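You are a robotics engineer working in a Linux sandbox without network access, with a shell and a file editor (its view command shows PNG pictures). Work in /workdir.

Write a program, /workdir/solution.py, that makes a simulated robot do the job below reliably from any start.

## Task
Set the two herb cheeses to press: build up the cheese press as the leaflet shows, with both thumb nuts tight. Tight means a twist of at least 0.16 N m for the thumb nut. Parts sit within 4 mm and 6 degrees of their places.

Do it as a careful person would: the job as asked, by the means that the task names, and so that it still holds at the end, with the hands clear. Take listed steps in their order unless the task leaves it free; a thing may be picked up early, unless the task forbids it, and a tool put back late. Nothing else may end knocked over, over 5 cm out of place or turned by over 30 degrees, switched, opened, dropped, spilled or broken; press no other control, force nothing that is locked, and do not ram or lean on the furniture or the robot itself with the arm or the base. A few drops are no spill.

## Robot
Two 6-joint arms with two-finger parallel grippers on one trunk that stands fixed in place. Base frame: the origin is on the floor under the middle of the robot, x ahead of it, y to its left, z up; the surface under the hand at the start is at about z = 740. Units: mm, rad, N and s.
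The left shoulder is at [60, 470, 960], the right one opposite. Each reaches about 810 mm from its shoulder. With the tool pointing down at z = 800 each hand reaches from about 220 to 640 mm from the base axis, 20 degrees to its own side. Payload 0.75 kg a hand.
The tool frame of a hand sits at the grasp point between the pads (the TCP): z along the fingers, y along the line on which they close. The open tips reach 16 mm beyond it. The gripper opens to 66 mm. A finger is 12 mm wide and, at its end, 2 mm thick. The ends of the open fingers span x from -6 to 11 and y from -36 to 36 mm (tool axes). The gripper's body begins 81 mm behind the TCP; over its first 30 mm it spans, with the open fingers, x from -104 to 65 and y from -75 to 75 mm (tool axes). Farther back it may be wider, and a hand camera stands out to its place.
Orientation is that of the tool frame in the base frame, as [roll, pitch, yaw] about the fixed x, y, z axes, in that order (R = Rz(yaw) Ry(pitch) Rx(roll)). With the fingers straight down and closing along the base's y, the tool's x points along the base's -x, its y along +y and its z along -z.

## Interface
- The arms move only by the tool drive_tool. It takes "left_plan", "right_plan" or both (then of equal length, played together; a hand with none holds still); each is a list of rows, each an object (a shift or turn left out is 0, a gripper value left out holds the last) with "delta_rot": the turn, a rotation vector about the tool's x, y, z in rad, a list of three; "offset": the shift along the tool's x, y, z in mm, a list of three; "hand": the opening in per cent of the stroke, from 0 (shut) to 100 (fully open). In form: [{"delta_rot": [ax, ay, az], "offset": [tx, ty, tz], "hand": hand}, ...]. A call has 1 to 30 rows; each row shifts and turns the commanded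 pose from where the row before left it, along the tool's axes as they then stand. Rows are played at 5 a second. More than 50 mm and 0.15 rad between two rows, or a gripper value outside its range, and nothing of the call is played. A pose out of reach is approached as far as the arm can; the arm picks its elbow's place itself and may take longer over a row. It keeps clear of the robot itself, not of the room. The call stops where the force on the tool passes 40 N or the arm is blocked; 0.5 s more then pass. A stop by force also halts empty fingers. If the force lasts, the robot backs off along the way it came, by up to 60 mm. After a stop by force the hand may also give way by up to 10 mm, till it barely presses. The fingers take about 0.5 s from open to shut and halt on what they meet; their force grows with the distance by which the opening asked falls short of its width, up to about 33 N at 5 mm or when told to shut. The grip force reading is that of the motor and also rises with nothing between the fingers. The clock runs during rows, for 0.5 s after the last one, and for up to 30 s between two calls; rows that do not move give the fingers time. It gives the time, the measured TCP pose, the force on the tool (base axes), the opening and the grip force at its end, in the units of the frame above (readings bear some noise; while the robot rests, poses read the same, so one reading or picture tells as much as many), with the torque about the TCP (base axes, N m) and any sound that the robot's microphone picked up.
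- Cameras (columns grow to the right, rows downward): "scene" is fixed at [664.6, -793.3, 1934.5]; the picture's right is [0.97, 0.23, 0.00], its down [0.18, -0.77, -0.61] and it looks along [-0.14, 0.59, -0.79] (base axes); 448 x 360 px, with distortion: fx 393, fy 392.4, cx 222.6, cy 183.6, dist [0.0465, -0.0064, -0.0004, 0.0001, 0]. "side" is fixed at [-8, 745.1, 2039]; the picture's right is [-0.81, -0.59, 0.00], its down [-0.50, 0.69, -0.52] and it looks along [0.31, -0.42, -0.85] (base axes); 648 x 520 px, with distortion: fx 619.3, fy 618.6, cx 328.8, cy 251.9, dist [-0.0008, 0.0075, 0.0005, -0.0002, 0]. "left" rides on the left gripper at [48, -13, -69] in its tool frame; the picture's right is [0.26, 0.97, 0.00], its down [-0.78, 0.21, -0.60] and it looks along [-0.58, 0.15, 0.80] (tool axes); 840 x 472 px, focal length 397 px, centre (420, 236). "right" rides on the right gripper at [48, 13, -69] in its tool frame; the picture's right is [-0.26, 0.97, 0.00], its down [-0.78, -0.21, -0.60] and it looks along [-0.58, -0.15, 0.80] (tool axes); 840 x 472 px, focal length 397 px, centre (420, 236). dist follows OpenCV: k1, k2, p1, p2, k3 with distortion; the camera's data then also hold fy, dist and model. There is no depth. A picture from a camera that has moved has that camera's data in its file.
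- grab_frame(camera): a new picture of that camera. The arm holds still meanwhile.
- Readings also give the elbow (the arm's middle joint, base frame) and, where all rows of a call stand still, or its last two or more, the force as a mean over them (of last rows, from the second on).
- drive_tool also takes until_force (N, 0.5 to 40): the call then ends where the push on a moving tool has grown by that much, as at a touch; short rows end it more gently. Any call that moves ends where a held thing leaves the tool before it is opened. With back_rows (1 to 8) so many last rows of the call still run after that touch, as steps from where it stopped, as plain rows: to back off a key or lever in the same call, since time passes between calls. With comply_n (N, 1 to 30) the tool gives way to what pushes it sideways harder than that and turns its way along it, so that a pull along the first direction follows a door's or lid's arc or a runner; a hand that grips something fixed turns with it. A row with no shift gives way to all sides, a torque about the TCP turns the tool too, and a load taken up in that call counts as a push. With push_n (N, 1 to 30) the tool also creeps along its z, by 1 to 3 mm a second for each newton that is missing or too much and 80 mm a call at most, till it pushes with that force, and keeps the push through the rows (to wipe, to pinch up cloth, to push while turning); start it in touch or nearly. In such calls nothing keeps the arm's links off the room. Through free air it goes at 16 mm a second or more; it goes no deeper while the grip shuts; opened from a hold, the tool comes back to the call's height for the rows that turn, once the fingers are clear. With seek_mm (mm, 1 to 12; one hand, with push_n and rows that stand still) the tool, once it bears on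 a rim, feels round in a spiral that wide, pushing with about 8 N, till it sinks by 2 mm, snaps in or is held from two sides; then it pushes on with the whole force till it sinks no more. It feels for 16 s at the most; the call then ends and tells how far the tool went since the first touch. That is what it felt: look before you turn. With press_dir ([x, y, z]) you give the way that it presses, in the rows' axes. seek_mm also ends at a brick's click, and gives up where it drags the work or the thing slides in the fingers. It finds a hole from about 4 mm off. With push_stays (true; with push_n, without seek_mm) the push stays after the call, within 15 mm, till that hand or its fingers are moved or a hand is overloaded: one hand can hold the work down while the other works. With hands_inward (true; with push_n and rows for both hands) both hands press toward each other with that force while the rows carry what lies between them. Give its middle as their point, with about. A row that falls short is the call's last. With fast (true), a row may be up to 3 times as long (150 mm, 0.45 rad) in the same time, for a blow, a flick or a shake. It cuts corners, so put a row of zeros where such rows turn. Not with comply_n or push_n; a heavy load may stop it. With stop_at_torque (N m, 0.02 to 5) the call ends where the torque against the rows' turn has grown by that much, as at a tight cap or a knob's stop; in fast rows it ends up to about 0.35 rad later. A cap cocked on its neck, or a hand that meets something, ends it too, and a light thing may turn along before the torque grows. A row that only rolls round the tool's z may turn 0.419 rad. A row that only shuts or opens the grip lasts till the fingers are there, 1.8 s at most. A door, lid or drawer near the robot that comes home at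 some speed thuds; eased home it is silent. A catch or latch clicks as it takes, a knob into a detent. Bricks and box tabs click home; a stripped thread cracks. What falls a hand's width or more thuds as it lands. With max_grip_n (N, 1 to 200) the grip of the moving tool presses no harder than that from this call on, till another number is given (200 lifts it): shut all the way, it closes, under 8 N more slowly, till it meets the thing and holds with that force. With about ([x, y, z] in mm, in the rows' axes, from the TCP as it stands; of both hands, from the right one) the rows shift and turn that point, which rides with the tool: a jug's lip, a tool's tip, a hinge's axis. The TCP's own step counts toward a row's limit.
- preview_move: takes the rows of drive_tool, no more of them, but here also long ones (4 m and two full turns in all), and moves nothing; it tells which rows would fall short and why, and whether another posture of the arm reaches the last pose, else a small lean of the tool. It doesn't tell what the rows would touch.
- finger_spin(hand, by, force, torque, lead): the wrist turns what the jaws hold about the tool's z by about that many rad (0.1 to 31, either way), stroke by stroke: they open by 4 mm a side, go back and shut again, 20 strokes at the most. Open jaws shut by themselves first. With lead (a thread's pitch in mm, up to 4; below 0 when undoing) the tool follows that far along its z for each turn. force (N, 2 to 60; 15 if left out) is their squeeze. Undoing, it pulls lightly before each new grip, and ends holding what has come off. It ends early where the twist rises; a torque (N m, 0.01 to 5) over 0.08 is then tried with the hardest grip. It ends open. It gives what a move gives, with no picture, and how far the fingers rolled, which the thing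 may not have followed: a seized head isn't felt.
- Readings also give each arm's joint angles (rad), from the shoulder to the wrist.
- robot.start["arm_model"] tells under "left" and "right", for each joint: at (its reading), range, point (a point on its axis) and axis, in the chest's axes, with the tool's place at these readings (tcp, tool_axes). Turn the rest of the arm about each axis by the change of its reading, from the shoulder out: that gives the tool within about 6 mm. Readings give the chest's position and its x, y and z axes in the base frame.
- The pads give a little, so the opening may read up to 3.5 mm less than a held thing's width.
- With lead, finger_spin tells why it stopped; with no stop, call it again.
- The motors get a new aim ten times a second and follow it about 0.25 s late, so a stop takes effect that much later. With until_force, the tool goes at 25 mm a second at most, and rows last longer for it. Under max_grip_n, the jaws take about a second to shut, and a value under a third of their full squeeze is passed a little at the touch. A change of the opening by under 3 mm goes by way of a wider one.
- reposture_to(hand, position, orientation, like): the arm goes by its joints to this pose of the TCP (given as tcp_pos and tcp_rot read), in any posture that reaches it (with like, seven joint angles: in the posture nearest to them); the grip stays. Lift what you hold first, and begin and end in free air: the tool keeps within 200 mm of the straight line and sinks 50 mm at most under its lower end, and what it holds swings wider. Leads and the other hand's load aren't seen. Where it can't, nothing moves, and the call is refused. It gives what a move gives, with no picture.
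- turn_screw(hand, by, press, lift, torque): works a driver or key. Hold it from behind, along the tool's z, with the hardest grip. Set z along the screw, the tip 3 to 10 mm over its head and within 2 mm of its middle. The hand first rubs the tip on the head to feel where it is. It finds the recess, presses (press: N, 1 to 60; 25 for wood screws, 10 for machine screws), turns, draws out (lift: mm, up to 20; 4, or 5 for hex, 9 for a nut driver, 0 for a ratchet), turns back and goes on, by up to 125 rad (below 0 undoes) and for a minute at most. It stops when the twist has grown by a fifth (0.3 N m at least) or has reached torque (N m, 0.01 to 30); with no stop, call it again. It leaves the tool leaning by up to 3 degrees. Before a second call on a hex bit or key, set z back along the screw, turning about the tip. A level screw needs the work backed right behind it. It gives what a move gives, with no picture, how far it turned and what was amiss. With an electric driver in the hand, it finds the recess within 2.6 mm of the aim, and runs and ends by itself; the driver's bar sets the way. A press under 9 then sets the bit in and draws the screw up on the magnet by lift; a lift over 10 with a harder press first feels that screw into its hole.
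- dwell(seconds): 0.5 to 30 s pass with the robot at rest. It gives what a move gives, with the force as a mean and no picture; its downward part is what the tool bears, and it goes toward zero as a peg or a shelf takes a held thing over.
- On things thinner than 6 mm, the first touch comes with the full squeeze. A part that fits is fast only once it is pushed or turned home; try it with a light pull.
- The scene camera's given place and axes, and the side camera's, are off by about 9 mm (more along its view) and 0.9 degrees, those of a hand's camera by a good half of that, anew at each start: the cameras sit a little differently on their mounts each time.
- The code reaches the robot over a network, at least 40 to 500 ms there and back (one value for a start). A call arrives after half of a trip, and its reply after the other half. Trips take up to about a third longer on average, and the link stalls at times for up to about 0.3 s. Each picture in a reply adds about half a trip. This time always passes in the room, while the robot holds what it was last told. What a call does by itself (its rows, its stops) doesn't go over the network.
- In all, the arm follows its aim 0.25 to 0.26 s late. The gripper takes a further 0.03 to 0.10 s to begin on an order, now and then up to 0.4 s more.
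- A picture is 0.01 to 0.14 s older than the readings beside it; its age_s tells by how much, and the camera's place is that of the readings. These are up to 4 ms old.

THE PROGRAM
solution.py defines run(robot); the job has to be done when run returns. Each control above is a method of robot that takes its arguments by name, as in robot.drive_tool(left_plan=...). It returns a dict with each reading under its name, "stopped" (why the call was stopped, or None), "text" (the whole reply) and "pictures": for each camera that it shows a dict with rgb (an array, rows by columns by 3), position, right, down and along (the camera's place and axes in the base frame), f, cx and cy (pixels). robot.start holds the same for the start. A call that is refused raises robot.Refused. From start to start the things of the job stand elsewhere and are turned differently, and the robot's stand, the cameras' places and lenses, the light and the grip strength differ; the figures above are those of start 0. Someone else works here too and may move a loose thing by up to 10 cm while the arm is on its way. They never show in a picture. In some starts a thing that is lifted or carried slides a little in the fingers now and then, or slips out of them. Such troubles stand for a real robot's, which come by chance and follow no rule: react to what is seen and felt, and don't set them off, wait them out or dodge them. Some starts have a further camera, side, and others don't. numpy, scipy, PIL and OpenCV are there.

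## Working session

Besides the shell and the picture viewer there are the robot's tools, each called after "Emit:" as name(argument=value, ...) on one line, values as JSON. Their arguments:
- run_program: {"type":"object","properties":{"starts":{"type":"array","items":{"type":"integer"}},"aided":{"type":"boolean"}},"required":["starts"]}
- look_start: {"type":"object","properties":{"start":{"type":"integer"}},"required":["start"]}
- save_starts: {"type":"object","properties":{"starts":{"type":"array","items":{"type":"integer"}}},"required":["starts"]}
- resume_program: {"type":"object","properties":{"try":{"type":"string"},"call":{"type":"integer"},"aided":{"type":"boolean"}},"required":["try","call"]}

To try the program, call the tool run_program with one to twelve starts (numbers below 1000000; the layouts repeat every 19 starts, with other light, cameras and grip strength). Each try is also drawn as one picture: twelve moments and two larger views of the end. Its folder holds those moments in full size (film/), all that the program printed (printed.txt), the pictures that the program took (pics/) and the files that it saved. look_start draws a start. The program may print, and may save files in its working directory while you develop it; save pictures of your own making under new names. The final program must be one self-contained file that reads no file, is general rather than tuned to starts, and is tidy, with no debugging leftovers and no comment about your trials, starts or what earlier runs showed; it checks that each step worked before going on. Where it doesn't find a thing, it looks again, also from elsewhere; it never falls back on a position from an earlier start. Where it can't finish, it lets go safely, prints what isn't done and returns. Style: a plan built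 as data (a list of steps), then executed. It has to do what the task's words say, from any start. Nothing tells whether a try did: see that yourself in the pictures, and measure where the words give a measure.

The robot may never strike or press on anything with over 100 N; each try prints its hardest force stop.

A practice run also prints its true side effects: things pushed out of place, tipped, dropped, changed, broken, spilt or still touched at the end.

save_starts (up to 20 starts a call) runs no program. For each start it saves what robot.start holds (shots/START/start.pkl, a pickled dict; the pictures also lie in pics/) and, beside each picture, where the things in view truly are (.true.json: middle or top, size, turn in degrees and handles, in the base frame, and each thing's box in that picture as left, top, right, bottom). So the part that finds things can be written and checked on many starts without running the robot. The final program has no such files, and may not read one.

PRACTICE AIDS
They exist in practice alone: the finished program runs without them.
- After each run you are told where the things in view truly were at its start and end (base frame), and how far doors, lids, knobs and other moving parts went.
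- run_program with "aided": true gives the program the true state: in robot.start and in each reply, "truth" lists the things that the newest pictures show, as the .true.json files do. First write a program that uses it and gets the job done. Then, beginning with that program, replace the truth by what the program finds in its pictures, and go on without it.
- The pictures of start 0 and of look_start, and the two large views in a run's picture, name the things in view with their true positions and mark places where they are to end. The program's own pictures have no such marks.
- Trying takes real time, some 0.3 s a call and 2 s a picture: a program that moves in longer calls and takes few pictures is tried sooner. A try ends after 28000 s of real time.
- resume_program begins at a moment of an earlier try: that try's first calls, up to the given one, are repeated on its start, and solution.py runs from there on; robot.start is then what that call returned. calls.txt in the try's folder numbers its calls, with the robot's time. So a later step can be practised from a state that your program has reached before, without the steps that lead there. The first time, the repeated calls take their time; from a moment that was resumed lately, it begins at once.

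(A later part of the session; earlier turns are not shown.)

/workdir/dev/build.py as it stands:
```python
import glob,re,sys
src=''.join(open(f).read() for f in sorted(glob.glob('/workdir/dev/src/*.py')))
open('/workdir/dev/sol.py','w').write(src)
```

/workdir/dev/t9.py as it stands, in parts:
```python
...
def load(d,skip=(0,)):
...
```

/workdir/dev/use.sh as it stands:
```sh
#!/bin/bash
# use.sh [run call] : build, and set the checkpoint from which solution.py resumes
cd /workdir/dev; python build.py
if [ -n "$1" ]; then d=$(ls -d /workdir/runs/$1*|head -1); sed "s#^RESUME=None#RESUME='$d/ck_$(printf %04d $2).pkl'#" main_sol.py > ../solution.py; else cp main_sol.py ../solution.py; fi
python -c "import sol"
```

```bash
cd /workdir/dev; cat src/f_arm.py; sed -n 286,298p src/g_job.py
```

```text
# ---------------------------------------------------------------------------- driving an arm

FRICTION = np.array([5, 11, 5.5, 8, 2.5, 5]) / 1000  # how far a turning joint trails its aim
AIM_RANGES = np.array([[-3.0, -1.8, 0.3, -9, -1.8, -9], [3.0, 1.218, 3.1, 9, 2.19, 9]])
TOUCH = 4.0  # N of upward force, beyond that in free air, that tell of a contact


class Arm(Chain):
    """An arm on the robot. `aim` is the commanded posture; the soft joints trail it."""
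    PLAY = np.array([1, 0, 0, 0, 0, 1], bool)  # joints that trail by friction alone, without a load

    def __init__(self, robot, side):
        super().__init__(side)
        self.robot, self.parked, self.adrift = robot, False, True
        self.sag = self.free_lag = self.droop = np.zeros(6)
        self.transfer = None
        self.read(robot.start)
        self.aim = self.joints_at_look = self.joints

    def read(self, reply):
        turn = Rotation.from_euler("xyz", reply[f"{self.side}_tcp_rot"]).as_rotvec()
        self.joints = backward(self.side, frame(reply[f"{self.side}_tcp_pos"], turn))
        self.opening = reply[f"{self.side}_opening"]
        self.twist = reply[f"{self.side}_ft_torque"][2]
        self.posture = list(reply[f"{self.side}_joint angles"])
        self.force = np.array(reply[f"{self.side}_ft_force"])

    def send(self, rows, **options):
        """Play rows, and tell whether they ended at the torque that was asked for."""
        for first in range(0, len(rows), 30):
            reply = self.robot.drive_tool(**{f"{self.side}_plan": rows[first:first + 30]}, **options)
            self.read(reply)
            if reply["stopped"] or "out of reach" in reply["text"]:
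                self.aim, self.adrift = self.joints, True
                if "torque grew" in str(reply["stopped"]):
                    return True
                raise Setback(f"the {self.side} arm stopped short ({reply['stopped'] or 'out of reach'})")
        return False

    def rows_to(self, aims, pace=40.0, swing=0.145):
        """The rows that take the aim through these postures."""
        rows = []
        for aim in aims:
            aim = np.clip(aim, *AIM_RANGES)
            step = inv(forward(self.side, self.aim)) @ forward(self.side, aim)
            turn = turn_of(step)
            count = 1 + int(max(norm(step[:3, 3]) / pace, norm(turn) / swing))
            rows += [{"offset": (frame(turn=-turn * done / count)[:3, :3] @ step[:3, 3] / count).tolist(),
                      "delta_rot": (turn / count).tolist()} for done in range(count)]
            self.aim = aim
        return rows

    def anchor(self):
        """Rows only shift the aim, which drifts and is reset by stops; this sets it outright, in free air."""
        pose = forward(self.side, self.aim)
        self.read(self.robot.reposture_to(hand=self.side, position=pose[:3, 3].tolist(),
                                          orientation=Rotation.from_matrix(pose[:3, :3]).as_euler("xyz").tolist(),
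                                          like=self.posture))
        self.adrift = False

    def follow(self, poses, opening=None):
        rows = self.rows_to([self.joints_for(pose) + self.sag for pose in poses])
        self.send(rows + ([] if opening is None else [jaws(opening)]))

    def learn_sag(self):
        self.sag = self.sag + np.where(self.PLAY, 0, 0.3 * (self.aim - self.joints - self.sag))

    def open_to(self, opening):
        self.send([jaws(opening), {}])

    def shut(self, force):
        self.send([jaws(0), {}], max_grip_n=force)

    def grips(self, width):
        return max(width - 4.5, 0.8) < self.opening < width + 4.5

    def nudge(self, motion):
        """A short move of the aim. A joint that is stuck in its play gets the push that frees it."""
        aim = self.joints_for(motion @ self.pose_at(self.aim))
        sense = np.sign(aim - self.aim) * (self.PLAY & (abs(aim - self.aim) > 0.0007))
        self.send(self.rows_to([aim + sense * np.maximum(0, 0.004 - sense * (self.aim - self.joints))], pace=12))

    def steer(self, goal, point, step, band):
        """Go down by a step, and correct what is more than the band off the goal's line. Smaller
        errors are left alone, since every correction sets the joints' friction off anew."""
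        pose, axes = self.pose(), spin(self.joints[0])[:3, :3]
        gap, turn = (apply(goal, point) - apply(pose, point)) @ axes, turn_of(goal @ inv(pose)) @ axes
        shift = axes @ (gap * (abs(gap) > band) * (0.8, 1, 0)) - step * UP
        self.nudge(frame(shift) @ about(apply(pose, point), axes @ (0.7 * turn * (abs(turn) > 0.008))))

    def lower(self, goal, probes, gate, slack, beyond=0.0, feel=False):
        """Go straight down to the goal, or beyond it, till something is met; return how far above it
        the tool ends. At the gate's height, first get the probes (points that ride with the tool)
        within slack of their line. With feel, try to jiggle past what is met."""
        free, lined_up, met = [], False, np.inf
        for _ in range(60):
            gaps = apply(self.pose(), probes) - apply(goal, probes)
            height, astray = gaps[:, 2].mean(), norm(gaps[:, :2], axis=1).max()
            trace("lower", height=height, astray=astray, force=self.force)  #dbg
            if not lined_up:
                free.append(np.clip(self.force[2], -0.3, 2))
                self.free_lag = self.aim - self.joints
                if height < gate + 1.5:
                    lined_up, slack = astray < slack or height < gate - 2.5, slack * 1.1
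            if height < 0.6 - beyond:
                break
            if self.force[2] - np.median(free) > TOUCH:
                if not feel or height < 2.5 or height > met - 1.5:
                    break
                met = height
                self.jiggle()
                continue
            if lined_up:
                step = min(np.clip(0.6 * min(height, gate - 4 - height), 3.5, 12), height + beyond + 0.5)
            else:
                step = np.clip(0.6 * (height - gate), 1.5, 30)
            self.steer(goal, probes.mean(0), step, 0.5 if not lined_up else 1 if height > gate - 9 else 2)
        return height

    def jiggle(self):
        """Bear down lightly and rock the wrist's joints, so that a part slips off an edge that it has caught on."""
        relaxed = self.joints + np.where(self.PLAY, 0, self.free_lag)
        middle = self.joints_for(rise(-3) @ self.pose_at(relaxed))
        rolls, pitches = np.array([(1, 0), (-1, 0), (0, 1), (0, -1), (1, 1), (-1, -1), (1, -1), (-1, 1), (0, 0)]).T
        roll = 0.019 / max(np.sin(middle[4]), 0.5)
        rocks = np.outer(rolls, (0, 0, 0, roll, 0, -roll * np.cos(middle[4]))) + np.outer(pitches, (0, 0, 0, 0, 0.013, 0))
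        self.send(self.rows_to(middle + np.repeat(rocks, 2, 0)))
        trace("jiggle", force=self.force)  #dbg

    def relax(self):
        """Take back the push with which the tool bears on something."""
        self.send(self.rows_to([self.joints + np.where(self.PLAY, 0, self.free_lag)]))

    def slide(self, goal, point):
        """Bring a point that rides with the tool on to its line, without going up or down."""
        level = apply(self.pose(), point)[2]
        for _ in range(9):
            here = apply(self.pose(), point)
            trace("slide", gap=here - apply(goal, point), force=self.force)  #dbg
            if norm((here - apply(goal, point))[:2]) < 0.6:
                return
            self.steer(goal, point, 0.5 * (here[2] - level), 0.3)
        self.relax()

    def lift(self, height):
        """Go straight up after going down, allowing for the joints' friction to reverse."""
        was, lag = self.pose(), np.where(self.PLAY, 0, self.free_lag)
        wanted = [self.joints_for(within_reach(self, rise(part) @ was, 2)) for part in np.linspace(0, height, 5)[1:]]
        lag = lag + 2 * FRICTION * (0, 1, 1, 0, 1, 0) * np.tanh((wanted[1] - self.joints) / 0.008)
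        self.send(self.rows_to([joints + lag for joints in wanted]))
        trace("lift", moved=(self.pose() - was)[:3, 3] @ spin(self.joints[0])[:3, :3], flip=1e3 * (self.aim - self.joints - self.free_lag), way=1e3 * (wanted[1] - self.joints_for(was)))  #dbg

    def learn_droop(self):
        """After going down: the joints' lag without the part that is due to friction."""
        came = np.tanh((self.joints - self.joints_for(rise(12) @ self.pose())) / 0.004)
        self.droop = np.where(self.PLAY, 0, self.aim - self.joints - FRICTION * came)

    def sweep(self, poses, swing=0.145, **options):
        """Follow a smooth path closely, leading each joint by its friction."""
        wanted = np.array([self.joints_for(pose) for pose in poses])
        leads = FRICTION * np.tanh(np.diff(wanted, axis=0) / 0.004)
        return self.send(self.rows_to(wanted[1:] + self.droop + leads, swing=swing), **options)

    def sweep_to(self, poses):
        """Follow a path with open fingers; tell whether the pads have come to within a few millimetres of its end."""
        self.sweep(poses)
        for _ in range(4):
            if norm(apply(self.pose(), PAD) - apply(poses[-1], PAD)) < 2.8:
                return True
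            lack = 0.7 * (self.joints_for(poses[-1]) - self.joints)
            self.droop = self.droop + 0.7 * lack
            self.send(self.rows_to([self.aim + lack]))
        return False

    def wring(self, centre, enough):
        """Turn clockwise by small steps till the twist reads enough or the pads slip off; return the reading."""
        start = apply(self.pose(), PAD)
        for _ in range(14):
            self.nudge(about(centre, -2 * DEG * UP))
            trace("wring", twist=self.twist, slid=apply(self.pose(), PAD) - start)  #dbg
            if self.twist > enough or norm(apply(self.pose(), PAD) - start) > 4:
                break
        return self.twist

    def picture(self):
        picture = Picture(self.robot.grab_frame(camera=self.side)["pictures"][self.side]["rgb"],
                          self.joints, self.opening, self.tint)
        if self.tint is None:
            self.tint = picture.tint
        return picture


def jaws(opening):
    """A row that only sets the gripper."""
    return {"hand": float(np.clip(opening / 0.66, 0, 100))}
                return arm.lift(25)
        arm.open_to(gape(grip.width))
        arm.lift(40)
        self.lose(thing)
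        raise Setback(f"the fingers missed the {thing.kind}")

    def check_hold(self, arm, thing, looseness):
        """Look at the part in the fingers, which may have slid."""
        if not arm.grips(arm.transfer.grip.width):
            raise Setback(f"the {thing.kind} has left the fingers")
        self.look(arm, 36, looseness)
        trace("held", sighting=thing.sighting, at=thing.local[:3, 3], axis=thing.local[:3, 2],  #dbg
              press=pooled([part.sighting for part in self.parts.values()]))  #dbg
```

```bash
cd /workdir/dev; ./use.sh; cat ../solution.py; rm -rf ../runs/0[0-2]*_start*/* ../runs/03[0-4]_start*/*
```

```text
import sys
sys.path.insert(0,'/workdir/dev')
import wrap,sol,traceback
RESUME=None
def run(robot):
    P=wrap.setup(robot,RESUME)
    #EXTRA
    try: sol.run(P)
    except BaseException:
        traceback.print_exc(file=sys.stdout);wrap.dump(wrap.JOB,'fail.pkl')
```

Emit:
run_program(starts=[101,106,107,110,111,112,113,114,115,116], aided=true)

```text
start 101: the program ran to its end; ended at 1793 s after 1145 calls; force stops 0; side effects: none; picture: runs/040_start101/film.png
truly, at the start (base frame, mm): cheese press base middle [449.0, -55.0, 830.0], turned -98.0 degrees; whey tray middle [356.0, 207.0, 751.0], turned 59.0 degrees; draining grid middle [516.0, 201.0, 757.0], turned -97.0 degrees; pressing bar middle [560.0, -499.0, 748.0], turned 91.0 degrees; cheese mould middle [433.0, 395.0, 770.0], turned 37.0 degrees; herb cheese middle [453.0, -337.0, 771.0], turned -39.0 degrees; wooden follower middle [608.0, -43.0, 760.0], turned -47.0 degrees; press spring middle [426.0, -499.0, 758.0], turned -121.0 degrees; brass washer middle [473.0, -541.0, 743.0], turned 31.0 degrees; cheese mould middle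 [674.0, 401.0, 770.0], turned -16.0 degrees; herb cheese middle [410.0, -578.0, 763.0], turned 1.0 degrees; wooden follower middle [469.0, -437.0, 760.0], turned 76.0 degrees; press spring middle [355.0, -403.0, 758.0], turned 72.0 degrees; brass washer middle [762.0, -491.0, 743.0], turned 1.0 degrees; thumb nut middle [592.0, -177.0, 749.0], turned -96.0 degrees; thumb nut middle [663.0, -252.0, 749.0], turned -180.0 degrees
truly, at the end (base frame, mm): cheese press base middle [448.0, -54.0, 830.0], turned -97.0 degrees; whey tray middle [448.0, -55.0, 764.0], turned -97.0 degrees; draining grid middle [449.0, -54.0, 774.0], turned -97.0 degrees; pressing bar middle [449.0, -54.0, 860.0], turned -98.0 degrees; cheese mould middle [454.0, -13.0, 792.0], turned -142.0 degrees; herb cheese middle [443.0, -97.0, 789.0], turned -20.0 degrees; wooden follower middle [454.0, -14.0, 832.0], turned -75.0 degrees; press spring middle [461.0, 50.0, 886.0], turned 106.0 degrees; brass washer middle [435.0, -159.0, 907.0], turned 75.0 degrees; cheese mould middle [442.0, -96.0, 792.0], turned -66.0 degrees; herb cheese middle [453.0, -13.0, 789.0], turned -130.0 degrees; wooden follower middle [442.0, -95.0, 832.0], turned 98.0 degrees; press spring middle [434.0, -157.0, 886.0], turned 93.0 degrees; brass washer middle [461.0, 50.0, 907.0], turned 68.0 degrees; thumb nut middle [434.0, -159.0, 920.0], turned -86.0 degrees; thumb nut middle [461.0, 50.0, 920.0], turned 153.0 degrees
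The first nut is tight: 0.26 N m beyond its free run.
The second nut is tight: 0.25 N m beyond its free run.
The cheeses are set to press.

start 106: the program ran to its end; ended at 1816 s after 1075 calls; force stops 0; side effects: none; picture: runs/040_start106/film.png
truly, at the start (base frame, mm): cheese press base middle [356.0, -46.0, 830.0], turned -87.0 degrees; whey tray middle [404.0, 235.0, 751.0], turned -96.0 degrees; draining grid middle [583.0, 190.0, 757.0], turned 3.0 degrees; pressing bar middle [655.0, -302.0, 748.0], turned 91.0 degrees; cheese mould middle [585.0, 357.0, 770.0], turned 177.0 degrees; herb cheese middle [658.0, -99.0, 763.0], turned 74.0 degrees; wooden follower middle [487.0, 15.0, 760.0], turned 140.0 degrees; press spring middle [348.0, -323.0, 758.0], turned 91.0 degrees; brass washer middle [279.0, -378.0, 743.0], turned -150.0 degrees; cheese mould middle [462.0, 439.0, 770.0], turned 60.0 degrees; herb cheese middle [550.0, -273.0, 763.0], turned 175.0 degrees; wooden follower middle [531.0, -544.0, 760.0], turned -180.0 degrees; press spring middle [471.0, -154.0, 758.0], turned 37.0 degrees; brass washer middle [549.0, -463.0, 743.0], turned -7.0 degrees; thumb nut middle [532.0, -102.0, 749.0], turned -152.0 degrees; thumb nut middle [530.0, -396.0, 749.0], turned 90.0 degrees
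truly, at the end (base frame, mm): cheese press base middle [355.0, -46.0, 830.0], turned -87.0 degrees; whey tray middle [356.0, -45.0, 764.0], turned -87.0 degrees; draining grid middle [356.0, -46.0, 774.0], turned 94.0 degrees; pressing bar middle [356.0, -46.0, 860.0], turned 93.0 degrees; cheese mould middle [358.0, -89.0, 792.0], turned 131.0 degrees; herb cheese middle [355.0, -4.0, 789.0], turned 161.0 degrees; wooden follower middle [354.0, -3.0, 832.0], turned 153.0 degrees; press spring middle [351.0, 59.0, 886.0], turned -90.0 degrees; brass washer middle [350.0, 58.0, 907.0], turned 32.0 degrees; cheese mould middle [353.0, -4.0, 792.0], turned 122.0 degrees; herb cheese middle [357.0, -91.0, 789.0], turned -70.0 degrees; wooden follower middle [358.0, -90.0, 832.0], turned -120.0 degrees; press spring middle [360.0, -150.0, 886.0], turned 47.0 degrees; brass washer middle [361.0, -150.0, 907.0], turned 34.0 degrees; thumb nut middle [350.0, 59.0, 920.0], turned -130.0 degrees; thumb nut middle [361.0, -151.0, 920.0], turned 130.0 degrees
Setback while trying to fit the bar: the bar has been moved
The first nut is tight: 0.36 N m beyond its free run.
The second nut is tight: 0.25 N m beyond its free run.
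The cheeses are set to press.

start 107: the program ran to its end; ended at 1803 s after 1142 calls; force stops 0; side effects: none; picture: runs/040_start107/film.png
truly, at the start (base frame, mm): cheese press base middle [499.0, -37.0, 830.0], turned -88.0 degrees; whey tray middle [325.0, 241.0, 751.0], turned -107.0 degrees; draining grid middle [644.0, 235.0, 757.0], turned 170.0 degrees; pressing bar middle [625.0, -279.0, 748.0], turned -83.0 degrees; cheese mould middle [502.0, 186.0, 770.0], turned -31.0 degrees; herb cheese middle [640.0, -95.0, 763.0], turned 53.0 degrees; wooden follower middle [546.0, -222.0, 760.0], turned -104.0 degrees; press spring middle [581.0, -457.0, 758.0], turned 149.0 degrees; brass washer middle [433.0, -435.0, 743.0], turned 131.0 degrees; cheese mould middle [567.0, 371.0, 770.0], turned -112.0 degrees; herb cheese middle [368.0, 69.0, 763.0], turned -16.0 degrees; wooden follower middle [327.0, -512.0, 760.0], turned -138.0 degrees; press spring middle [557.0, -353.0, 758.0], turned -140.0 degrees; brass washer middle [612.0, -577.0, 743.0], turned 145.0 degrees; thumb nut middle [340.0, -378.0, 749.0], turned 103.0 degrees; thumb nut middle [632.0, -473.0, 749.0], turned -77.0 degrees
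truly, at the end (base frame, mm): cheese press base middle [499.0, -36.0, 830.0], turned -88.0 degrees; whey tray middle [499.0, -36.0, 764.0], turned -88.0 degrees; draining grid middle [499.0, -35.0, 774.0], turned -87.0 degrees; pressing bar middle [499.0, -35.0, 860.0], turned -88.0 degrees; cheese mould middle [497.0, 8.0, 792.0], turned 102.0 degrees; herb cheese middle [499.0, 7.0, 789.0], turned 44.0 degrees; wooden follower middle [501.0, -78.0, 832.0], turned -148.0 degrees; press spring middle [503.0, -141.0, 886.0], turned -180.0 degrees; brass washer middle [495.0, 69.0, 907.0], turned -27.0 degrees; cheese mould middle [501.0, -78.0, 792.0], turned -56.0 degrees; herb cheese middle [501.0, -80.0, 789.0], turned -27.0 degrees; wooden follower middle [497.0, 7.0, 832.0], turned 96.0 degrees; press spring middle [494.0, 67.0, 886.0], turned -10.0 degrees; brass washer middle [503.0, -142.0, 907.0], turned -176.0 degrees; thumb nut middle [494.0, 69.0, 920.0], turned -105.0 degrees; thumb nut middle [503.0, -141.0, 920.0], turned -32.0 degrees
The first nut is tight: 0.25 N m beyond its free run.
The second nut is tight: 0.25 N m beyond its free run.
The cheeses are set to press.

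start 110: the program ran to its end; ended at 2279 s after 1164 calls; force stops 0; side effects: none; picture: runs/040_start110/film.png
truly, at the start (base frame, mm): cheese press base middle [402.0, 43.0, 830.0], turned 171.0 degrees; whey tray middle [445.0, 196.0, 751.0], turned 8.0 degrees; draining grid middle [628.0, 214.0, 757.0], turned -100.0 degrees; pressing bar middle [735.0, -383.0, 748.0], turned -115.0 degrees; cheese mould middle [539.0, 427.0, 770.0], turned -105.0 degrees; herb cheese middle [643.0, 11.0, 763.0], turned 124.0 degrees; wooden follower middle [507.0, -101.0, 760.0], turned 117.0 degrees; press spring middle [424.0, -408.0, 758.0], turned -128.0 degrees; brass washer middle [607.0, -352.0, 743.0], turned -130.0 degrees; cheese mould middle [426.0, 361.0, 770.0], turned -86.0 degrees; herb cheese middle [293.0, -154.0, 763.0], turned -175.0 degrees; wooden follower middle [538.0, -280.0, 760.0], turned 96.0 degrees; press spring middle [662.0, -199.0, 758.0], turned -92.0 degrees; brass washer middle [374.0, -335.0, 743.0], turned -118.0 degrees; thumb nut middle [288.0, -427.0, 749.0], turned 20.0 degrees; thumb nut middle [499.0, -519.0, 749.0], turned -80.0 degrees
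truly, at the end (base frame, mm): cheese press base middle [402.0, 44.0, 830.0], turned 172.0 degrees; whey tray middle [403.0, 44.0, 764.0], turned 172.0 degrees; draining grid middle [403.0, 44.0, 774.0], turned 171.0 degrees; pressing bar middle [403.0, 45.0, 860.0], turned 172.0 degrees; cheese mould middle [361.0, 50.0, 792.0], turned -125.0 degrees; herb cheese middle [360.0, 51.0, 789.0], turned 26.0 degrees; wooden follower middle [362.0, 51.0, 832.0], turned 152.0 degrees; press spring middle [299.0, 60.0, 886.0], turned 87.0 degrees; brass washer middle [299.0, 60.0, 907.0], turned -75.0 degrees; cheese mould middle [446.0, 38.0, 792.0], turned -120.0 degrees; herb cheese middle [445.0, 39.0, 789.0], turned -8.0 degrees; wooden follower middle [445.0, 38.0, 832.0], turned 126.0 degrees; press spring middle [507.0, 29.0, 886.0], turned -69.0 degrees; brass washer middle [507.0, 29.0, 907.0], turned 99.0 degrees; thumb nut middle [506.0, 29.0, 920.0], turned -100.0 degrees; thumb nut middle [298.0, 60.0, 920.0], turned 148.0 degrees
Setback while trying to fit the grid: the grid is not where it was
Setback while trying to fit the bar: the right arm stopped short (stopped in row 10 (right hand): the held thing left the tool; the commanded pose is now the measured one)
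The first nut is tight: 0.25 N m beyond its free run.
The second nut is tight: 0.27 N m beyond its free run.
The cheeses are set to press.

start 111: the program ran to its end; ended at 2033 s after 1220 calls; force stops 0; side effects: none; picture: runs/040_start111/film.png
truly, at the start (base frame, mm): cheese press base middle [446.0, -102.0, 830.0], turned 11.0 degrees; whey tray middle [472.0, 146.0, 751.0], turned 129.0 degrees; draining grid middle [723.0, 253.0, 757.0], turned 20.0 degrees; pressing bar middle [736.0, -345.0, 748.0], turned 13.0 degrees; cheese mould middle [613.0, 83.0, 770.0], turned 94.0 degrees; herb cheese middle [355.0, -312.0, 763.0], turned 145.0 degrees; wooden follower middle [289.0, -489.0, 760.0], turned -83.0 degrees; press spring middle [572.0, -525.0, 758.0], turned 135.0 degrees; brass washer middle [300.0, -387.0, 743.0], turned -86.0 degrees; cheese mould middle [565.0, 416.0, 770.0], turned -38.0 degrees; herb cheese middle [510.0, -279.0, 767.0], turned 105.0 degrees; wooden follower middle [629.0, -3.0, 760.0], turned 107.0 degrees; press spring middle [521.0, -370.0, 758.0], turned -1.0 degrees; brass washer middle [630.0, -478.0, 743.0], turned 67.0 degrees; thumb nut middle [601.0, -241.0, 749.0], turned -31.0 degrees; thumb nut middle [519.0, -483.0, 749.0], turned -51.0 degrees
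truly, at the end (base frame, mm): cheese press base middle [446.0, -103.0, 830.0], turned 12.0 degrees; whey tray middle [447.0, -102.0, 764.0], turned 11.0 degrees; draining grid middle [447.0, -103.0, 774.0], turned 11.0 degrees; pressing bar middle [446.0, -103.0, 860.0], turned 11.0 degrees; cheese mould middle [489.0, -94.0, 792.0], turned -30.0 degrees; herb cheese middle [405.0, -111.0, 789.0], turned -175.0 degrees; wooden follower middle [406.0, -111.0, 832.0], turned -22.0 degrees; press spring middle [548.0, -82.0, 886.0], turned -69.0 degrees; brass washer middle [343.0, -124.0, 907.0], turned -55.0 degrees; cheese mould middle [405.0, -111.0, 792.0], turned 139.0 degrees; herb cheese middle [489.0, -93.0, 789.0], turned -175.0 degrees; wooden follower middle [488.0, -94.0, 832.0], turned 81.0 degrees; press spring middle [343.0, -125.0, 886.0], turned 35.0 degrees; brass washer middle [550.0, -82.0, 907.0], turned 114.0 degrees; thumb nut middle [549.0, -82.0, 920.0], turned 6.0 degrees; thumb nut middle [343.0, -124.0, 920.0], turned 14.0 degrees
Setback while trying to fit the second mould: the press is not where it was
Setback while trying to fit the second cheese: the cheese is not where it was
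The first nut is tight: 0.26 N m beyond its free run.
The second nut is tight: 0.26 N m beyond its free run.
The cheeses are set to press.

start 112: the program ran to its end; ended at 1943 s after 1185 calls; force stops 0; side effects: none; picture: runs/040_start112/film.png
truly, at the start (base frame, mm): cheese press base middle [403.0, 104.0, 830.0], turned 119.0 degrees; whey tray middle [370.0, 356.0, 751.0], turned 153.0 degrees; draining grid middle [659.0, 305.0, 757.0], turned 161.0 degrees; pressing bar middle [672.0, -266.0, 748.0], turned 94.0 degrees; cheese mould middle [614.0, 456.0, 770.0], turned -96.0 degrees; herb cheese middle [559.0, -252.0, 767.0], turned -126.0 degrees; wooden follower middle [588.0, 124.0, 760.0], turned -56.0 degrees; press spring middle [546.0, -331.0, 758.0], turned -3.0 degrees; brass washer middle [597.0, -361.0, 743.0], turned 67.0 degrees; cheese mould middle [682.0, 549.0, 770.0], turned 19.0 degrees; herb cheese middle [394.0, -246.0, 763.0], turned 103.0 degrees; wooden follower middle [624.0, 18.0, 760.0], turned 70.0 degrees; press spring middle [521.0, -377.0, 758.0], turned -63.0 degrees; brass washer middle [621.0, -106.0, 743.0], turned 109.0 degrees; thumb nut middle [298.0, -76.0, 749.0], turned -82.0 degrees; thumb nut middle [489.0, -428.0, 749.0], turned -18.0 degrees
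truly, at the end (base frame, mm): cheese press base middle [403.0, 104.0, 830.0], turned 119.0 degrees; whey tray middle [403.0, 103.0, 764.0], turned 119.0 degrees; draining grid middle [402.0, 103.0, 774.0], turned 118.0 degrees; pressing bar middle [403.0, 103.0, 860.0], turned 119.0 degrees; cheese mould middle [422.0, 65.0, 792.0], turned -117.0 degrees; herb cheese middle [422.0, 63.0, 789.0], turned -46.0 degrees; wooden follower middle [423.0, 65.0, 832.0], turned -66.0 degrees; press spring middle [453.0, 10.0, 886.0], turned 146.0 degrees; brass washer middle [453.0, 11.0, 907.0], turned 104.0 degrees; cheese mould middle [382.0, 141.0, 792.0], turned 118.0 degrees; wooden follower middle [381.0, 141.0, 832.0], turned 90.0 degrees; press spring middle [352.0, 194.0, 886.0], turned 106.0 degrees; brass washer middle [352.0, 195.0, 907.0], turned 151.0 degrees; thumb nut middle [453.0, 12.0, 920.0], turned -56.0 degrees; thumb nut middle [352.0, 196.0, 920.0], turned -156.0 degrees
Setback while trying to fit the second follower: the follower is not where it was
The first nut is tight: 0.25 N m beyond its free run.
The second nut is tight: 0.25 N m beyond its free run.
The cheeses are set to press.

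start 113: the program ran to its end; ended at 2287 s after 1290 calls; force stops 0; side effects: none; picture: runs/040_start113/film.png
truly, at the start (base frame, mm): cheese press base middle [396.0, 91.0, 830.0], turned -49.0 degrees; whey tray middle [370.0, 441.0, 751.0], turned 132.0 degrees; draining grid middle [601.0, 178.0, 757.0], turned -91.0 degrees; pressing bar middle [635.0, -231.0, 748.0], turned -92.0 degrees; cheese mould middle [678.0, 367.0, 770.0], turned -50.0 degrees; herb cheese middle [460.0, -484.0, 763.0], turned -131.0 degrees; wooden follower middle [722.0, -283.0, 760.0], turned 8.0 degrees; press spring middle [537.0, -469.0, 758.0], turned -38.0 degrees; brass washer middle [526.0, -148.0, 743.0], turned -132.0 degrees; cheese mould middle [363.0, 279.0, 770.0], turned 2.0 degrees; herb cheese middle [360.0, -301.0, 763.0], turned 159.0 degrees; wooden follower middle [292.0, -117.0, 760.0], turned -91.0 degrees; press spring middle [577.0, -102.0, 758.0], turned -15.0 degrees; brass washer middle [537.0, -284.0, 743.0], turned 23.0 degrees; thumb nut middle [688.0, -420.0, 749.0], turned -76.0 degrees; thumb nut middle [332.0, -203.0, 749.0], turned 47.0 degrees
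truly, at the end (base frame, mm): cheese press base middle [397.0, 93.0, 830.0], turned -49.0 degrees; whey tray middle [397.0, 93.0, 764.0], turned 132.0 degrees; draining grid middle [396.0, 94.0, 774.0], turned -49.0 degrees; pressing bar middle [397.0, 91.0, 860.0], turned 131.0 degrees; cheese mould middle [368.0, 126.0, 792.0], turned 69.0 degrees; herb cheese middle [367.0, 128.0, 789.0], turned 116.0 degrees; wooden follower middle [369.0, 125.0, 832.0], turned 55.0 degrees; press spring middle [328.0, 170.0, 886.0], turned -84.0 degrees; brass washer middle [327.0, 171.0, 907.0], turned -173.0 degrees; cheese mould middle [425.0, 62.0, 792.0], turned 17.0 degrees; herb cheese middle [424.0, 63.0, 789.0], turned 1.0 degrees; wooden follower middle [425.0, 62.0, 832.0], turned -71.0 degrees; press spring middle [465.0, 13.0, 886.0], turned -13.0 degrees; brass washer middle [466.0, 13.0, 907.0], turned -51.0 degrees; thumb nut middle [466.0, 14.0, 920.0], turned -18.0 degrees; thumb nut middle [328.0, 172.0, 920.0], turned 78.0 degrees
Setback while trying to fit the second nut: the nut is not where it was
The first nut is tight: 0.26 N m beyond its free run.
The second nut is tight: 0.27 N m beyond its free run.
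The cheeses are set to press.

start 114: the program ran to its end; ended at 2125 s after 1276 calls; force stops 0; side effects: none; picture: runs/040_start114/film.png
truly, at the start (base frame, mm): cheese press base middle [461.0, 112.0, 830.0], turned -88.0 degrees; whey tray middle [377.0, 380.0, 751.0], turned 116.0 degrees; draining grid middle [556.0, 412.0, 757.0], turned -84.0 degrees; pressing bar middle [661.0, -122.0, 748.0], turned -93.0 degrees; cheese mould middle [711.0, 325.0, 770.0], turned -90.0 degrees; herb cheese middle [627.0, 200.0, 763.0], turned -71.0 degrees; wooden follower middle [449.0, -312.0, 760.0], turned -93.0 degrees; press spring middle [672.0, -397.0, 758.0], turned -148.0 degrees; brass washer middle [288.0, -53.0, 743.0], turned -68.0 degrees; cheese mould middle [416.0, 583.0, 770.0], turned 97.0 degrees; herb cheese middle [559.0, -118.0, 763.0], turned 107.0 degrees; wooden follower middle [599.0, 77.0, 760.0], turned 92.0 degrees; press spring middle [615.0, -278.0, 758.0], turned 55.0 degrees; brass washer middle [693.0, -294.0, 743.0], turned -138.0 degrees; thumb nut middle [599.0, 10.0, 749.0], turned -102.0 degrees; thumb nut middle [285.0, -253.0, 749.0], turned 118.0 degrees
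truly, at the end (base frame, mm): cheese press base middle [460.0, 111.0, 830.0], turned -89.0 degrees; whey tray middle [460.0, 111.0, 764.0], turned 92.0 degrees; draining grid middle [461.0, 112.0, 774.0], turned -89.0 degrees; pressing bar middle [459.0, 111.0, 860.0], turned -89.0 degrees; cheese mould middle [460.0, 154.0, 792.0], turned -1.0 degrees; herb cheese middle [461.0, 70.0, 789.0], turned -90.0 degrees; wooden follower middle [459.0, 154.0, 832.0], turned 150.0 degrees; press spring middle [460.0, 6.0, 886.0], turned -104.0 degrees; brass washer middle [461.0, 6.0, 907.0], turned -43.0 degrees; cheese mould middle [461.0, 69.0, 792.0], turned 36.0 degrees; herb cheese middle [459.0, 154.0, 789.0], turned 149.0 degrees; wooden follower middle [461.0, 69.0, 832.0], turned 81.0 degrees; press spring middle [456.0, 216.0, 886.0], turned 130.0 degrees; brass washer middle [456.0, 216.0, 907.0], turned -62.0 degrees; thumb nut middle [457.0, 216.0, 920.0], turned 20.0 degrees; thumb nut middle [462.0, 6.0, 920.0], turned -66.0 degrees
The first nut is tight: 0.27 N m beyond its free run.
The second nut is tight: 0.28 N m beyond its free run.
The cheeses are set to press.

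start 115: the program ran to its end; ended at 1920 s after 1181 calls; force stops 0; side effects: none; picture: runs/040_start115/film.png
truly, at the start (base frame, mm): cheese press base middle [371.0, 10.0, 830.0], turned -3.0 degrees; whey tray middle [381.0, 242.0, 751.0], turned 147.0 degrees; draining grid middle [556.0, 197.0, 757.0], turned 95.0 degrees; pressing bar middle [604.0, -75.0, 748.0], turned -65.0 degrees; cheese mould middle [427.0, 438.0, 770.0], turned -177.0 degrees; herb cheese middle [328.0, -133.0, 763.0], turned 129.0 degrees; wooden follower middle [606.0, -441.0, 760.0], turned -77.0 degrees; press spring middle [411.0, -497.0, 758.0], turned 25.0 degrees; brass washer middle [568.0, -544.0, 743.0], turned -34.0 degrees; cheese mould middle [634.0, 409.0, 770.0], turned -53.0 degrees; herb cheese middle [622.0, -320.0, 763.0], turned -96.0 degrees; wooden follower middle [726.0, -420.0, 760.0], turned 172.0 degrees; press spring middle [534.0, -300.0, 758.0], turned -108.0 degrees; brass washer middle [356.0, -538.0, 743.0], turned -116.0 degrees; thumb nut middle [370.0, -319.0, 749.0], turned -57.0 degrees; thumb nut middle [545.0, -357.0, 749.0], turned -119.0 degrees
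truly, at the end (base frame, mm): cheese press base middle [371.0, 8.0, 830.0], turned -3.0 degrees; whey tray middle [370.0, 8.0, 764.0], turned -3.0 degrees; draining grid middle [371.0, 8.0, 774.0], turned -3.0 degrees; pressing bar middle [372.0, 8.0, 860.0], turned -3.0 degrees; cheese mould middle [413.0, 5.0, 792.0], turned 143.0 degrees; herb cheese middle [328.0, 11.0, 789.0], turned -145.0 degrees; wooden follower middle [412.0, 5.0, 832.0], turned -27.0 degrees; press spring middle [476.0, 3.0, 886.0], turned -116.0 degrees; brass washer middle [267.0, 14.0, 907.0], turned -36.0 degrees; cheese mould middle [328.0, 10.0, 792.0], turned 179.0 degrees; herb cheese middle [414.0, 6.0, 789.0], turned -56.0 degrees; wooden follower middle [328.0, 11.0, 832.0], turned -123.0 degrees; press spring middle [266.0, 13.0, 886.0], turned -37.0 degrees; brass washer middle [476.0, 3.0, 907.0], turned 111.0 degrees; thumb nut middle [476.0, 2.0, 920.0], turned 177.0 degrees; thumb nut middle [266.0, 13.0, 920.0], turned -61.0 degrees
The first nut is tight: 0.26 N m beyond its free run.
The second nut is tight: 0.26 N m beyond its free run.
The cheeses are set to press.

start 116: the program ran to its end; ended at 1413 s after 859 calls; force stops 0; side effects: none; picture: runs/040_start116/film.png
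truly, at the start (base frame, mm): cheese press base middle [322.0, -69.0, 830.0], turned 2.0 degrees; whey tray middle [378.0, 300.0, 751.0], turned 69.0 degrees; draining grid middle [510.0, 138.0, 757.0], turned -92.0 degrees; pressing bar middle [624.0, -358.0, 748.0], turned 93.0 degrees; cheese mould middle [313.0, 81.0, 770.0], turned 16.0 degrees; herb cheese middle [494.0, -463.0, 763.0], turned -91.0 degrees; wooden follower middle [564.0, -163.0, 760.0], turned 104.0 degrees; press spring middle [304.0, -210.0, 758.0], turned 123.0 degrees; brass washer middle [245.0, -245.0, 743.0], turned -165.0 degrees; cheese mould middle [576.0, 458.0, 770.0], turned -37.0 degrees; herb cheese middle [388.0, -473.0, 763.0], turned -148.0 degrees; wooden follower middle [596.0, 1.0, 760.0], turned 160.0 degrees; press spring middle [627.0, -177.0, 758.0], turned -103.0 degrees; brass washer middle [397.0, -605.0, 743.0], turned -79.0 degrees; thumb nut middle [698.0, -388.0, 749.0], turned 11.0 degrees; thumb nut middle [550.0, -246.0, 749.0], turned 49.0 degrees
truly, at the end (base frame, mm): cheese press base middle [322.0, -69.0, 830.0], turned 2.0 degrees; whey tray middle [321.0, -69.0, 764.0], turned 2.0 degrees; draining grid middle [321.0, -68.0, 774.0], turned -179.0 degrees; pressing bar middle [322.0, -68.0, 860.0], turned 2.0 degrees; cheese mould middle [278.0, -70.0, 792.0], turned 134.0 degrees; herb cheese middle [366.0, -67.0, 789.0], turned -41.0 degrees; wooden follower middle [279.0, -71.0, 832.0], turned 167.0 degrees; press spring middle [217.0, -74.0, 886.0], turned 142.0 degrees; brass washer middle [245.0, -245.0, 743.0], turned -165.0 degrees; cheese mould middle [364.0, -67.0, 792.0], turned -56.0 degrees; herb cheese middle [278.0, -69.0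, 789.0], turned -92.0 degrees; wooden follower middle [365.0, -66.0, 832.0], turned 122.0 degrees; press spring middle [616.0, -161.0, 749.0], turned -159.0 degrees; brass washer middle [397.0, -605.0, 743.0], turned -79.0 degrees; thumb nut middle [698.0, -388.0, 749.0], turned 11.0 degrees; thumb nut middle [550.0, -246.0, 749.0], turned 49.0 degrees
Setback while trying to fit the first cheese: the right arm stopped short (stopped in row 18 (right hand): the held thing left the tool; the commanded pose is now the measured one)
Setback while trying to fit the second follower: the left arm stopped short (stopped in row 12 (left hand): the held thing left the tool; the commanded pose is now the measured one)
Setback while trying to fit the bar: the right arm stopped short (stopped in row 9 (right hand): the held thing left the tool; the commanded pose is now the measured one)
Setback while trying to fit the second spring: the right arm stopped short (stopped in row 9 (right hand): the held thing left the tool; the commanded pose is now the measured one)
Setback while trying to fit the second spring: the fingers missed the spring
Setback while trying to fit the second spring: the fingers missed the spring
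Setback while trying to fit the second spring: the fingers missed the spring
Setback while trying to fit the second spring: the fingers missed the spring
Setback while trying to fit the second spring: the fingers missed the spring
Not done: fit the second spring; fit the first washer; fit the second washer; fit the first nut; fit the second nut; tighten the first nut; tighten the second nut
```

```bash
cd /workdir/runs; grep -v -E " (lower|lift|held|truth|guess|slide|stroke|wring) " 040_start116/trace.txt | tail -42 | cut -c1-230; python - <<'E'
import pickle,glob
for f in sorted(glob.glob('/workdir/runs/040_start112/tr_*.pkl'))[-40::6]:
    print(f[-11:],[t['centre'] for t in pickle.load(open(f,'rb')) if 'herb' in t['name']])
for f in sorted(glob.glob('/workdir/runs/040_start116/tr_*.pkl'))[-28:]:
    print(f[-11:],[(t['centre'],t['yaw'],t['tilt']) for t in pickle.load(open(f,'rb')) if 'spring' in t['name'] and t['centre'][2]<800])
E
```

```text
645 hover sighting=(1.00 0.79 1.00 1.00 24.80) moved=[-0.05 -0.12 0.00]
651 hover sighting=(1.00 0.68 1.00 1.00 20.20) moved=[-0.14 0.11 0.00]
661 down short=-1.79
662 shut opening=17.00
684 placed short=-0.23 error=[-0.26 -0.90 -0.23] tilt=0.19
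691 seat sighting=(1.82 0.86 0.87 0.87 29.80) error=[-0.30 -1.35 -0.15] home=[-105.30 -1.35 127.85]
691 step name=fit the second spring t=1092.40 cpu=108.62 wall=745.71
691 plan arm=right cost=5.41 direct=True tilt=22.00 slant=(0 0 0) at=[634.71 -176.29 739.97] lie=0.27
695 hover sighting=(0.85 0.68 1.00 1.00 18.80) moved=[-0.47 0.20 0.00]
700 hover sighting=(1.00 0.82 1.00 1.00 34.20) moved=[-0.10 0.20 -0.01]
710 down short=-0.49
711 shut opening=17.50
722 examined spot=[618.11 -161.72 750.00] found=[623.63 -160.12 748.59] axis=[-0.34 0.94 -0.00]
722 plan arm=right cost=34.78 direct=True tilt=54.00 slant=(0 0 20) at=[629.84 -177.01 748.60] lie=90.03
726 hover sighting=(1.00 0.57 0.84 0.84 0.80) moved=[-0.01 0.36 -0.18]
731 hover sighting=(1.00 0.68 0.85 0.85 8.60) moved=[1.44 -0.04 0.39]
739 down short=4.34
741 SETBACK why=the fingers missed the spring
749 examined spot=[624.69 -159.94 750.00] found=[623.79 -160.35 748.54] axis=[-0.34 0.94 -0.00]
749 plan arm=right cost=36.77 direct=True tilt=54.00 slant=(0 0 20) at=[629.99 -177.25 748.56] lie=90.09
753 hover sighting=(1.00 0.47 0.82 0.82 -6.80) moved=[-0.08 0.15 -0.19]
758 hover sighting=(1.00 0.62 0.85 0.85 4.60) moved=[0.67 0.02 0.00]
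767 down short=4.61
769 SETBACK why=the fingers missed the spring
777 examined spot=[624.04 -160.30 750.00] found=[624.32 -159.95 748.62] axis=[-0.36 0.93 -0.00]
777 plan arm=right cost=41.92 direct=True tilt=-54.00 slant=(0 0 20) at=[630.88 -176.71 748.63] lie=90.03
780 hover sighting=(0.40 0.85 0.97 0.97 14.40) moved=[-0.30 -0.11 -0.04]
786 hover sighting=(1.00 0.79 0.99 0.91 34.00) moved=[0.22 -0.35 0.03]
795 down short=3.85
797 SETBACK why=the fingers missed the spring
808 examined spot=[624.44 -160.33 750.00] found=[624.80 -159.81 748.60] axis=[-0.35 0.94 -0.00]
808 plan arm=right cost=39.86 direct=True tilt=54.00 slant=(0 0 20) at=[631.03 -176.70 748.61] lie=90.03
812 hover sighting=(1.00 0.59 0.84 0.83 2.40) moved=[0.05 0.35 -0.24]
817 hover sighting=(1.00 0.60 0.85 0.85 3.80) moved=[-0.20 -0.05 -0.15]
825 down short=4.91
827 SETBACK why=the fingers missed the spring
835 examined spot=[624.46 -159.59 750.00] found=[624.82 -159.88 748.57] axis=[0.34 -0.94 0.00]
835 plan arm=right cost=41.66 direct=True tilt=54.00 slant=(0 0 20) at=[618.62 -142.98 748.56] lie=89.97
839 hover sighting=(1.00 0.65 0.83 0.83 4.80) moved=[-0.27 0.07 -0.24]
846 hover sighting=(1.00 0.67 0.81 0.81 5.20) moved=[0.04 0.09 -0.16]
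854 down short=4.89
856 SETBACK why=the fingers missed the spring
tr_0714.pkl [[423.0, 64.0, 789.0], [382.0, 143.0, 789.0]]
tr_0750.pkl [[423.0, 63.0, 789.0], [382.0, 143.0, 789.0]]
tr_0789.pkl [[423.0, 64.0, 789.0], [382.0, 143.0, 789.0]]
tr_0821.pkl [[423.0, 64.0, 789.0], [382.0, 143.0, 789.0]]
tr_0861.pkl [[423.0, 63.0, 789.0], [382.0, 143.0, 789.0]]
tr_0900.pkl [[422.0, 63.0, 789.0], [381.0, 143.0, 789.0]]
tr_1074.pkl [[422.0, 63.0, 789.0], [381.0, 143.0, 789.0]]
tr_0695.pkl [([627.0, -177.0, 758.0], -103.0, 0)]
tr_0700.pkl [([627.0, -177.0, 758.0], -103.0, 0)]
tr_0717.pkl [([615.0, -161.0, 749.0], -159.0, 90)]
tr_0719.pkl [([615.0, -161.0, 749.0], -159.0, 90)]
tr_0722.pkl [([615.0, -161.0, 749.0], -159.0, 90)]
tr_0726.pkl [([615.0, -161.0, 749.0], -159.0, 90)]
tr_0731.pkl [([615.0, -161.0, 749.0], -159.0, 90)]
tr_0744.pkl [([615.0, -161.0, 749.0], -159.0, 90)]
tr_0746.pkl [([615.0, -161.0, 749.0], -159.0, 90)]
tr_0749.pkl [([615.0, -161.0, 749.0], -159.0, 90)]
tr_0753.pkl [([615.0, -161.0, 749.0], -159.0, 90)]
tr_0758.pkl [([615.0, -161.0, 749.0], -159.0, 90)]
tr_0772.pkl [([616.0, -161.0, 749.0], -159.0, 90)]
tr_0774.pkl [([616.0, -161.0, 749.0], -159.0, 90)]
tr_0777.pkl [([616.0, -161.0, 749.0], -159.0, 90)]
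tr_0780.pkl [([616.0, -161.0, 749.0], -159.0, 90)]
tr_0786.pkl [([616.0, -161.0, 749.0], -159.0, 90)]
tr_0801.pkl [([616.0, -161.0, 749.0], -159.0, 90)]
tr_0803.pkl [([616.0, -161.0, 749.0], -159.0, 90)]
tr_0805.pkl [([616.0, -161.0, 749.0], -159.0, 90)]
tr_0808.pkl [([616.0, -161.0, 749.0], -159.0, 90)]
tr_0812.pkl [([616.0, -161.0, 749.0], -159.0, 90)]
tr_0817.pkl [([616.0, -161.0, 749.0], -159.0, 90)]
tr_0830.pkl [([616.0, -161.0, 749.0], -159.0, 90)]
tr_0832.pkl [([616.0, -161.0, 749.0], -159.0, 90)]
tr_0835.pkl [([616.0, -161.0, 749.0], -159.0, 90)]
tr_0839.pkl [([616.0, -161.0, 749.0], -159.0, 90)]
tr_0846.pkl [([616.0, -161.0, 749.0], -159.0, 90)]
```

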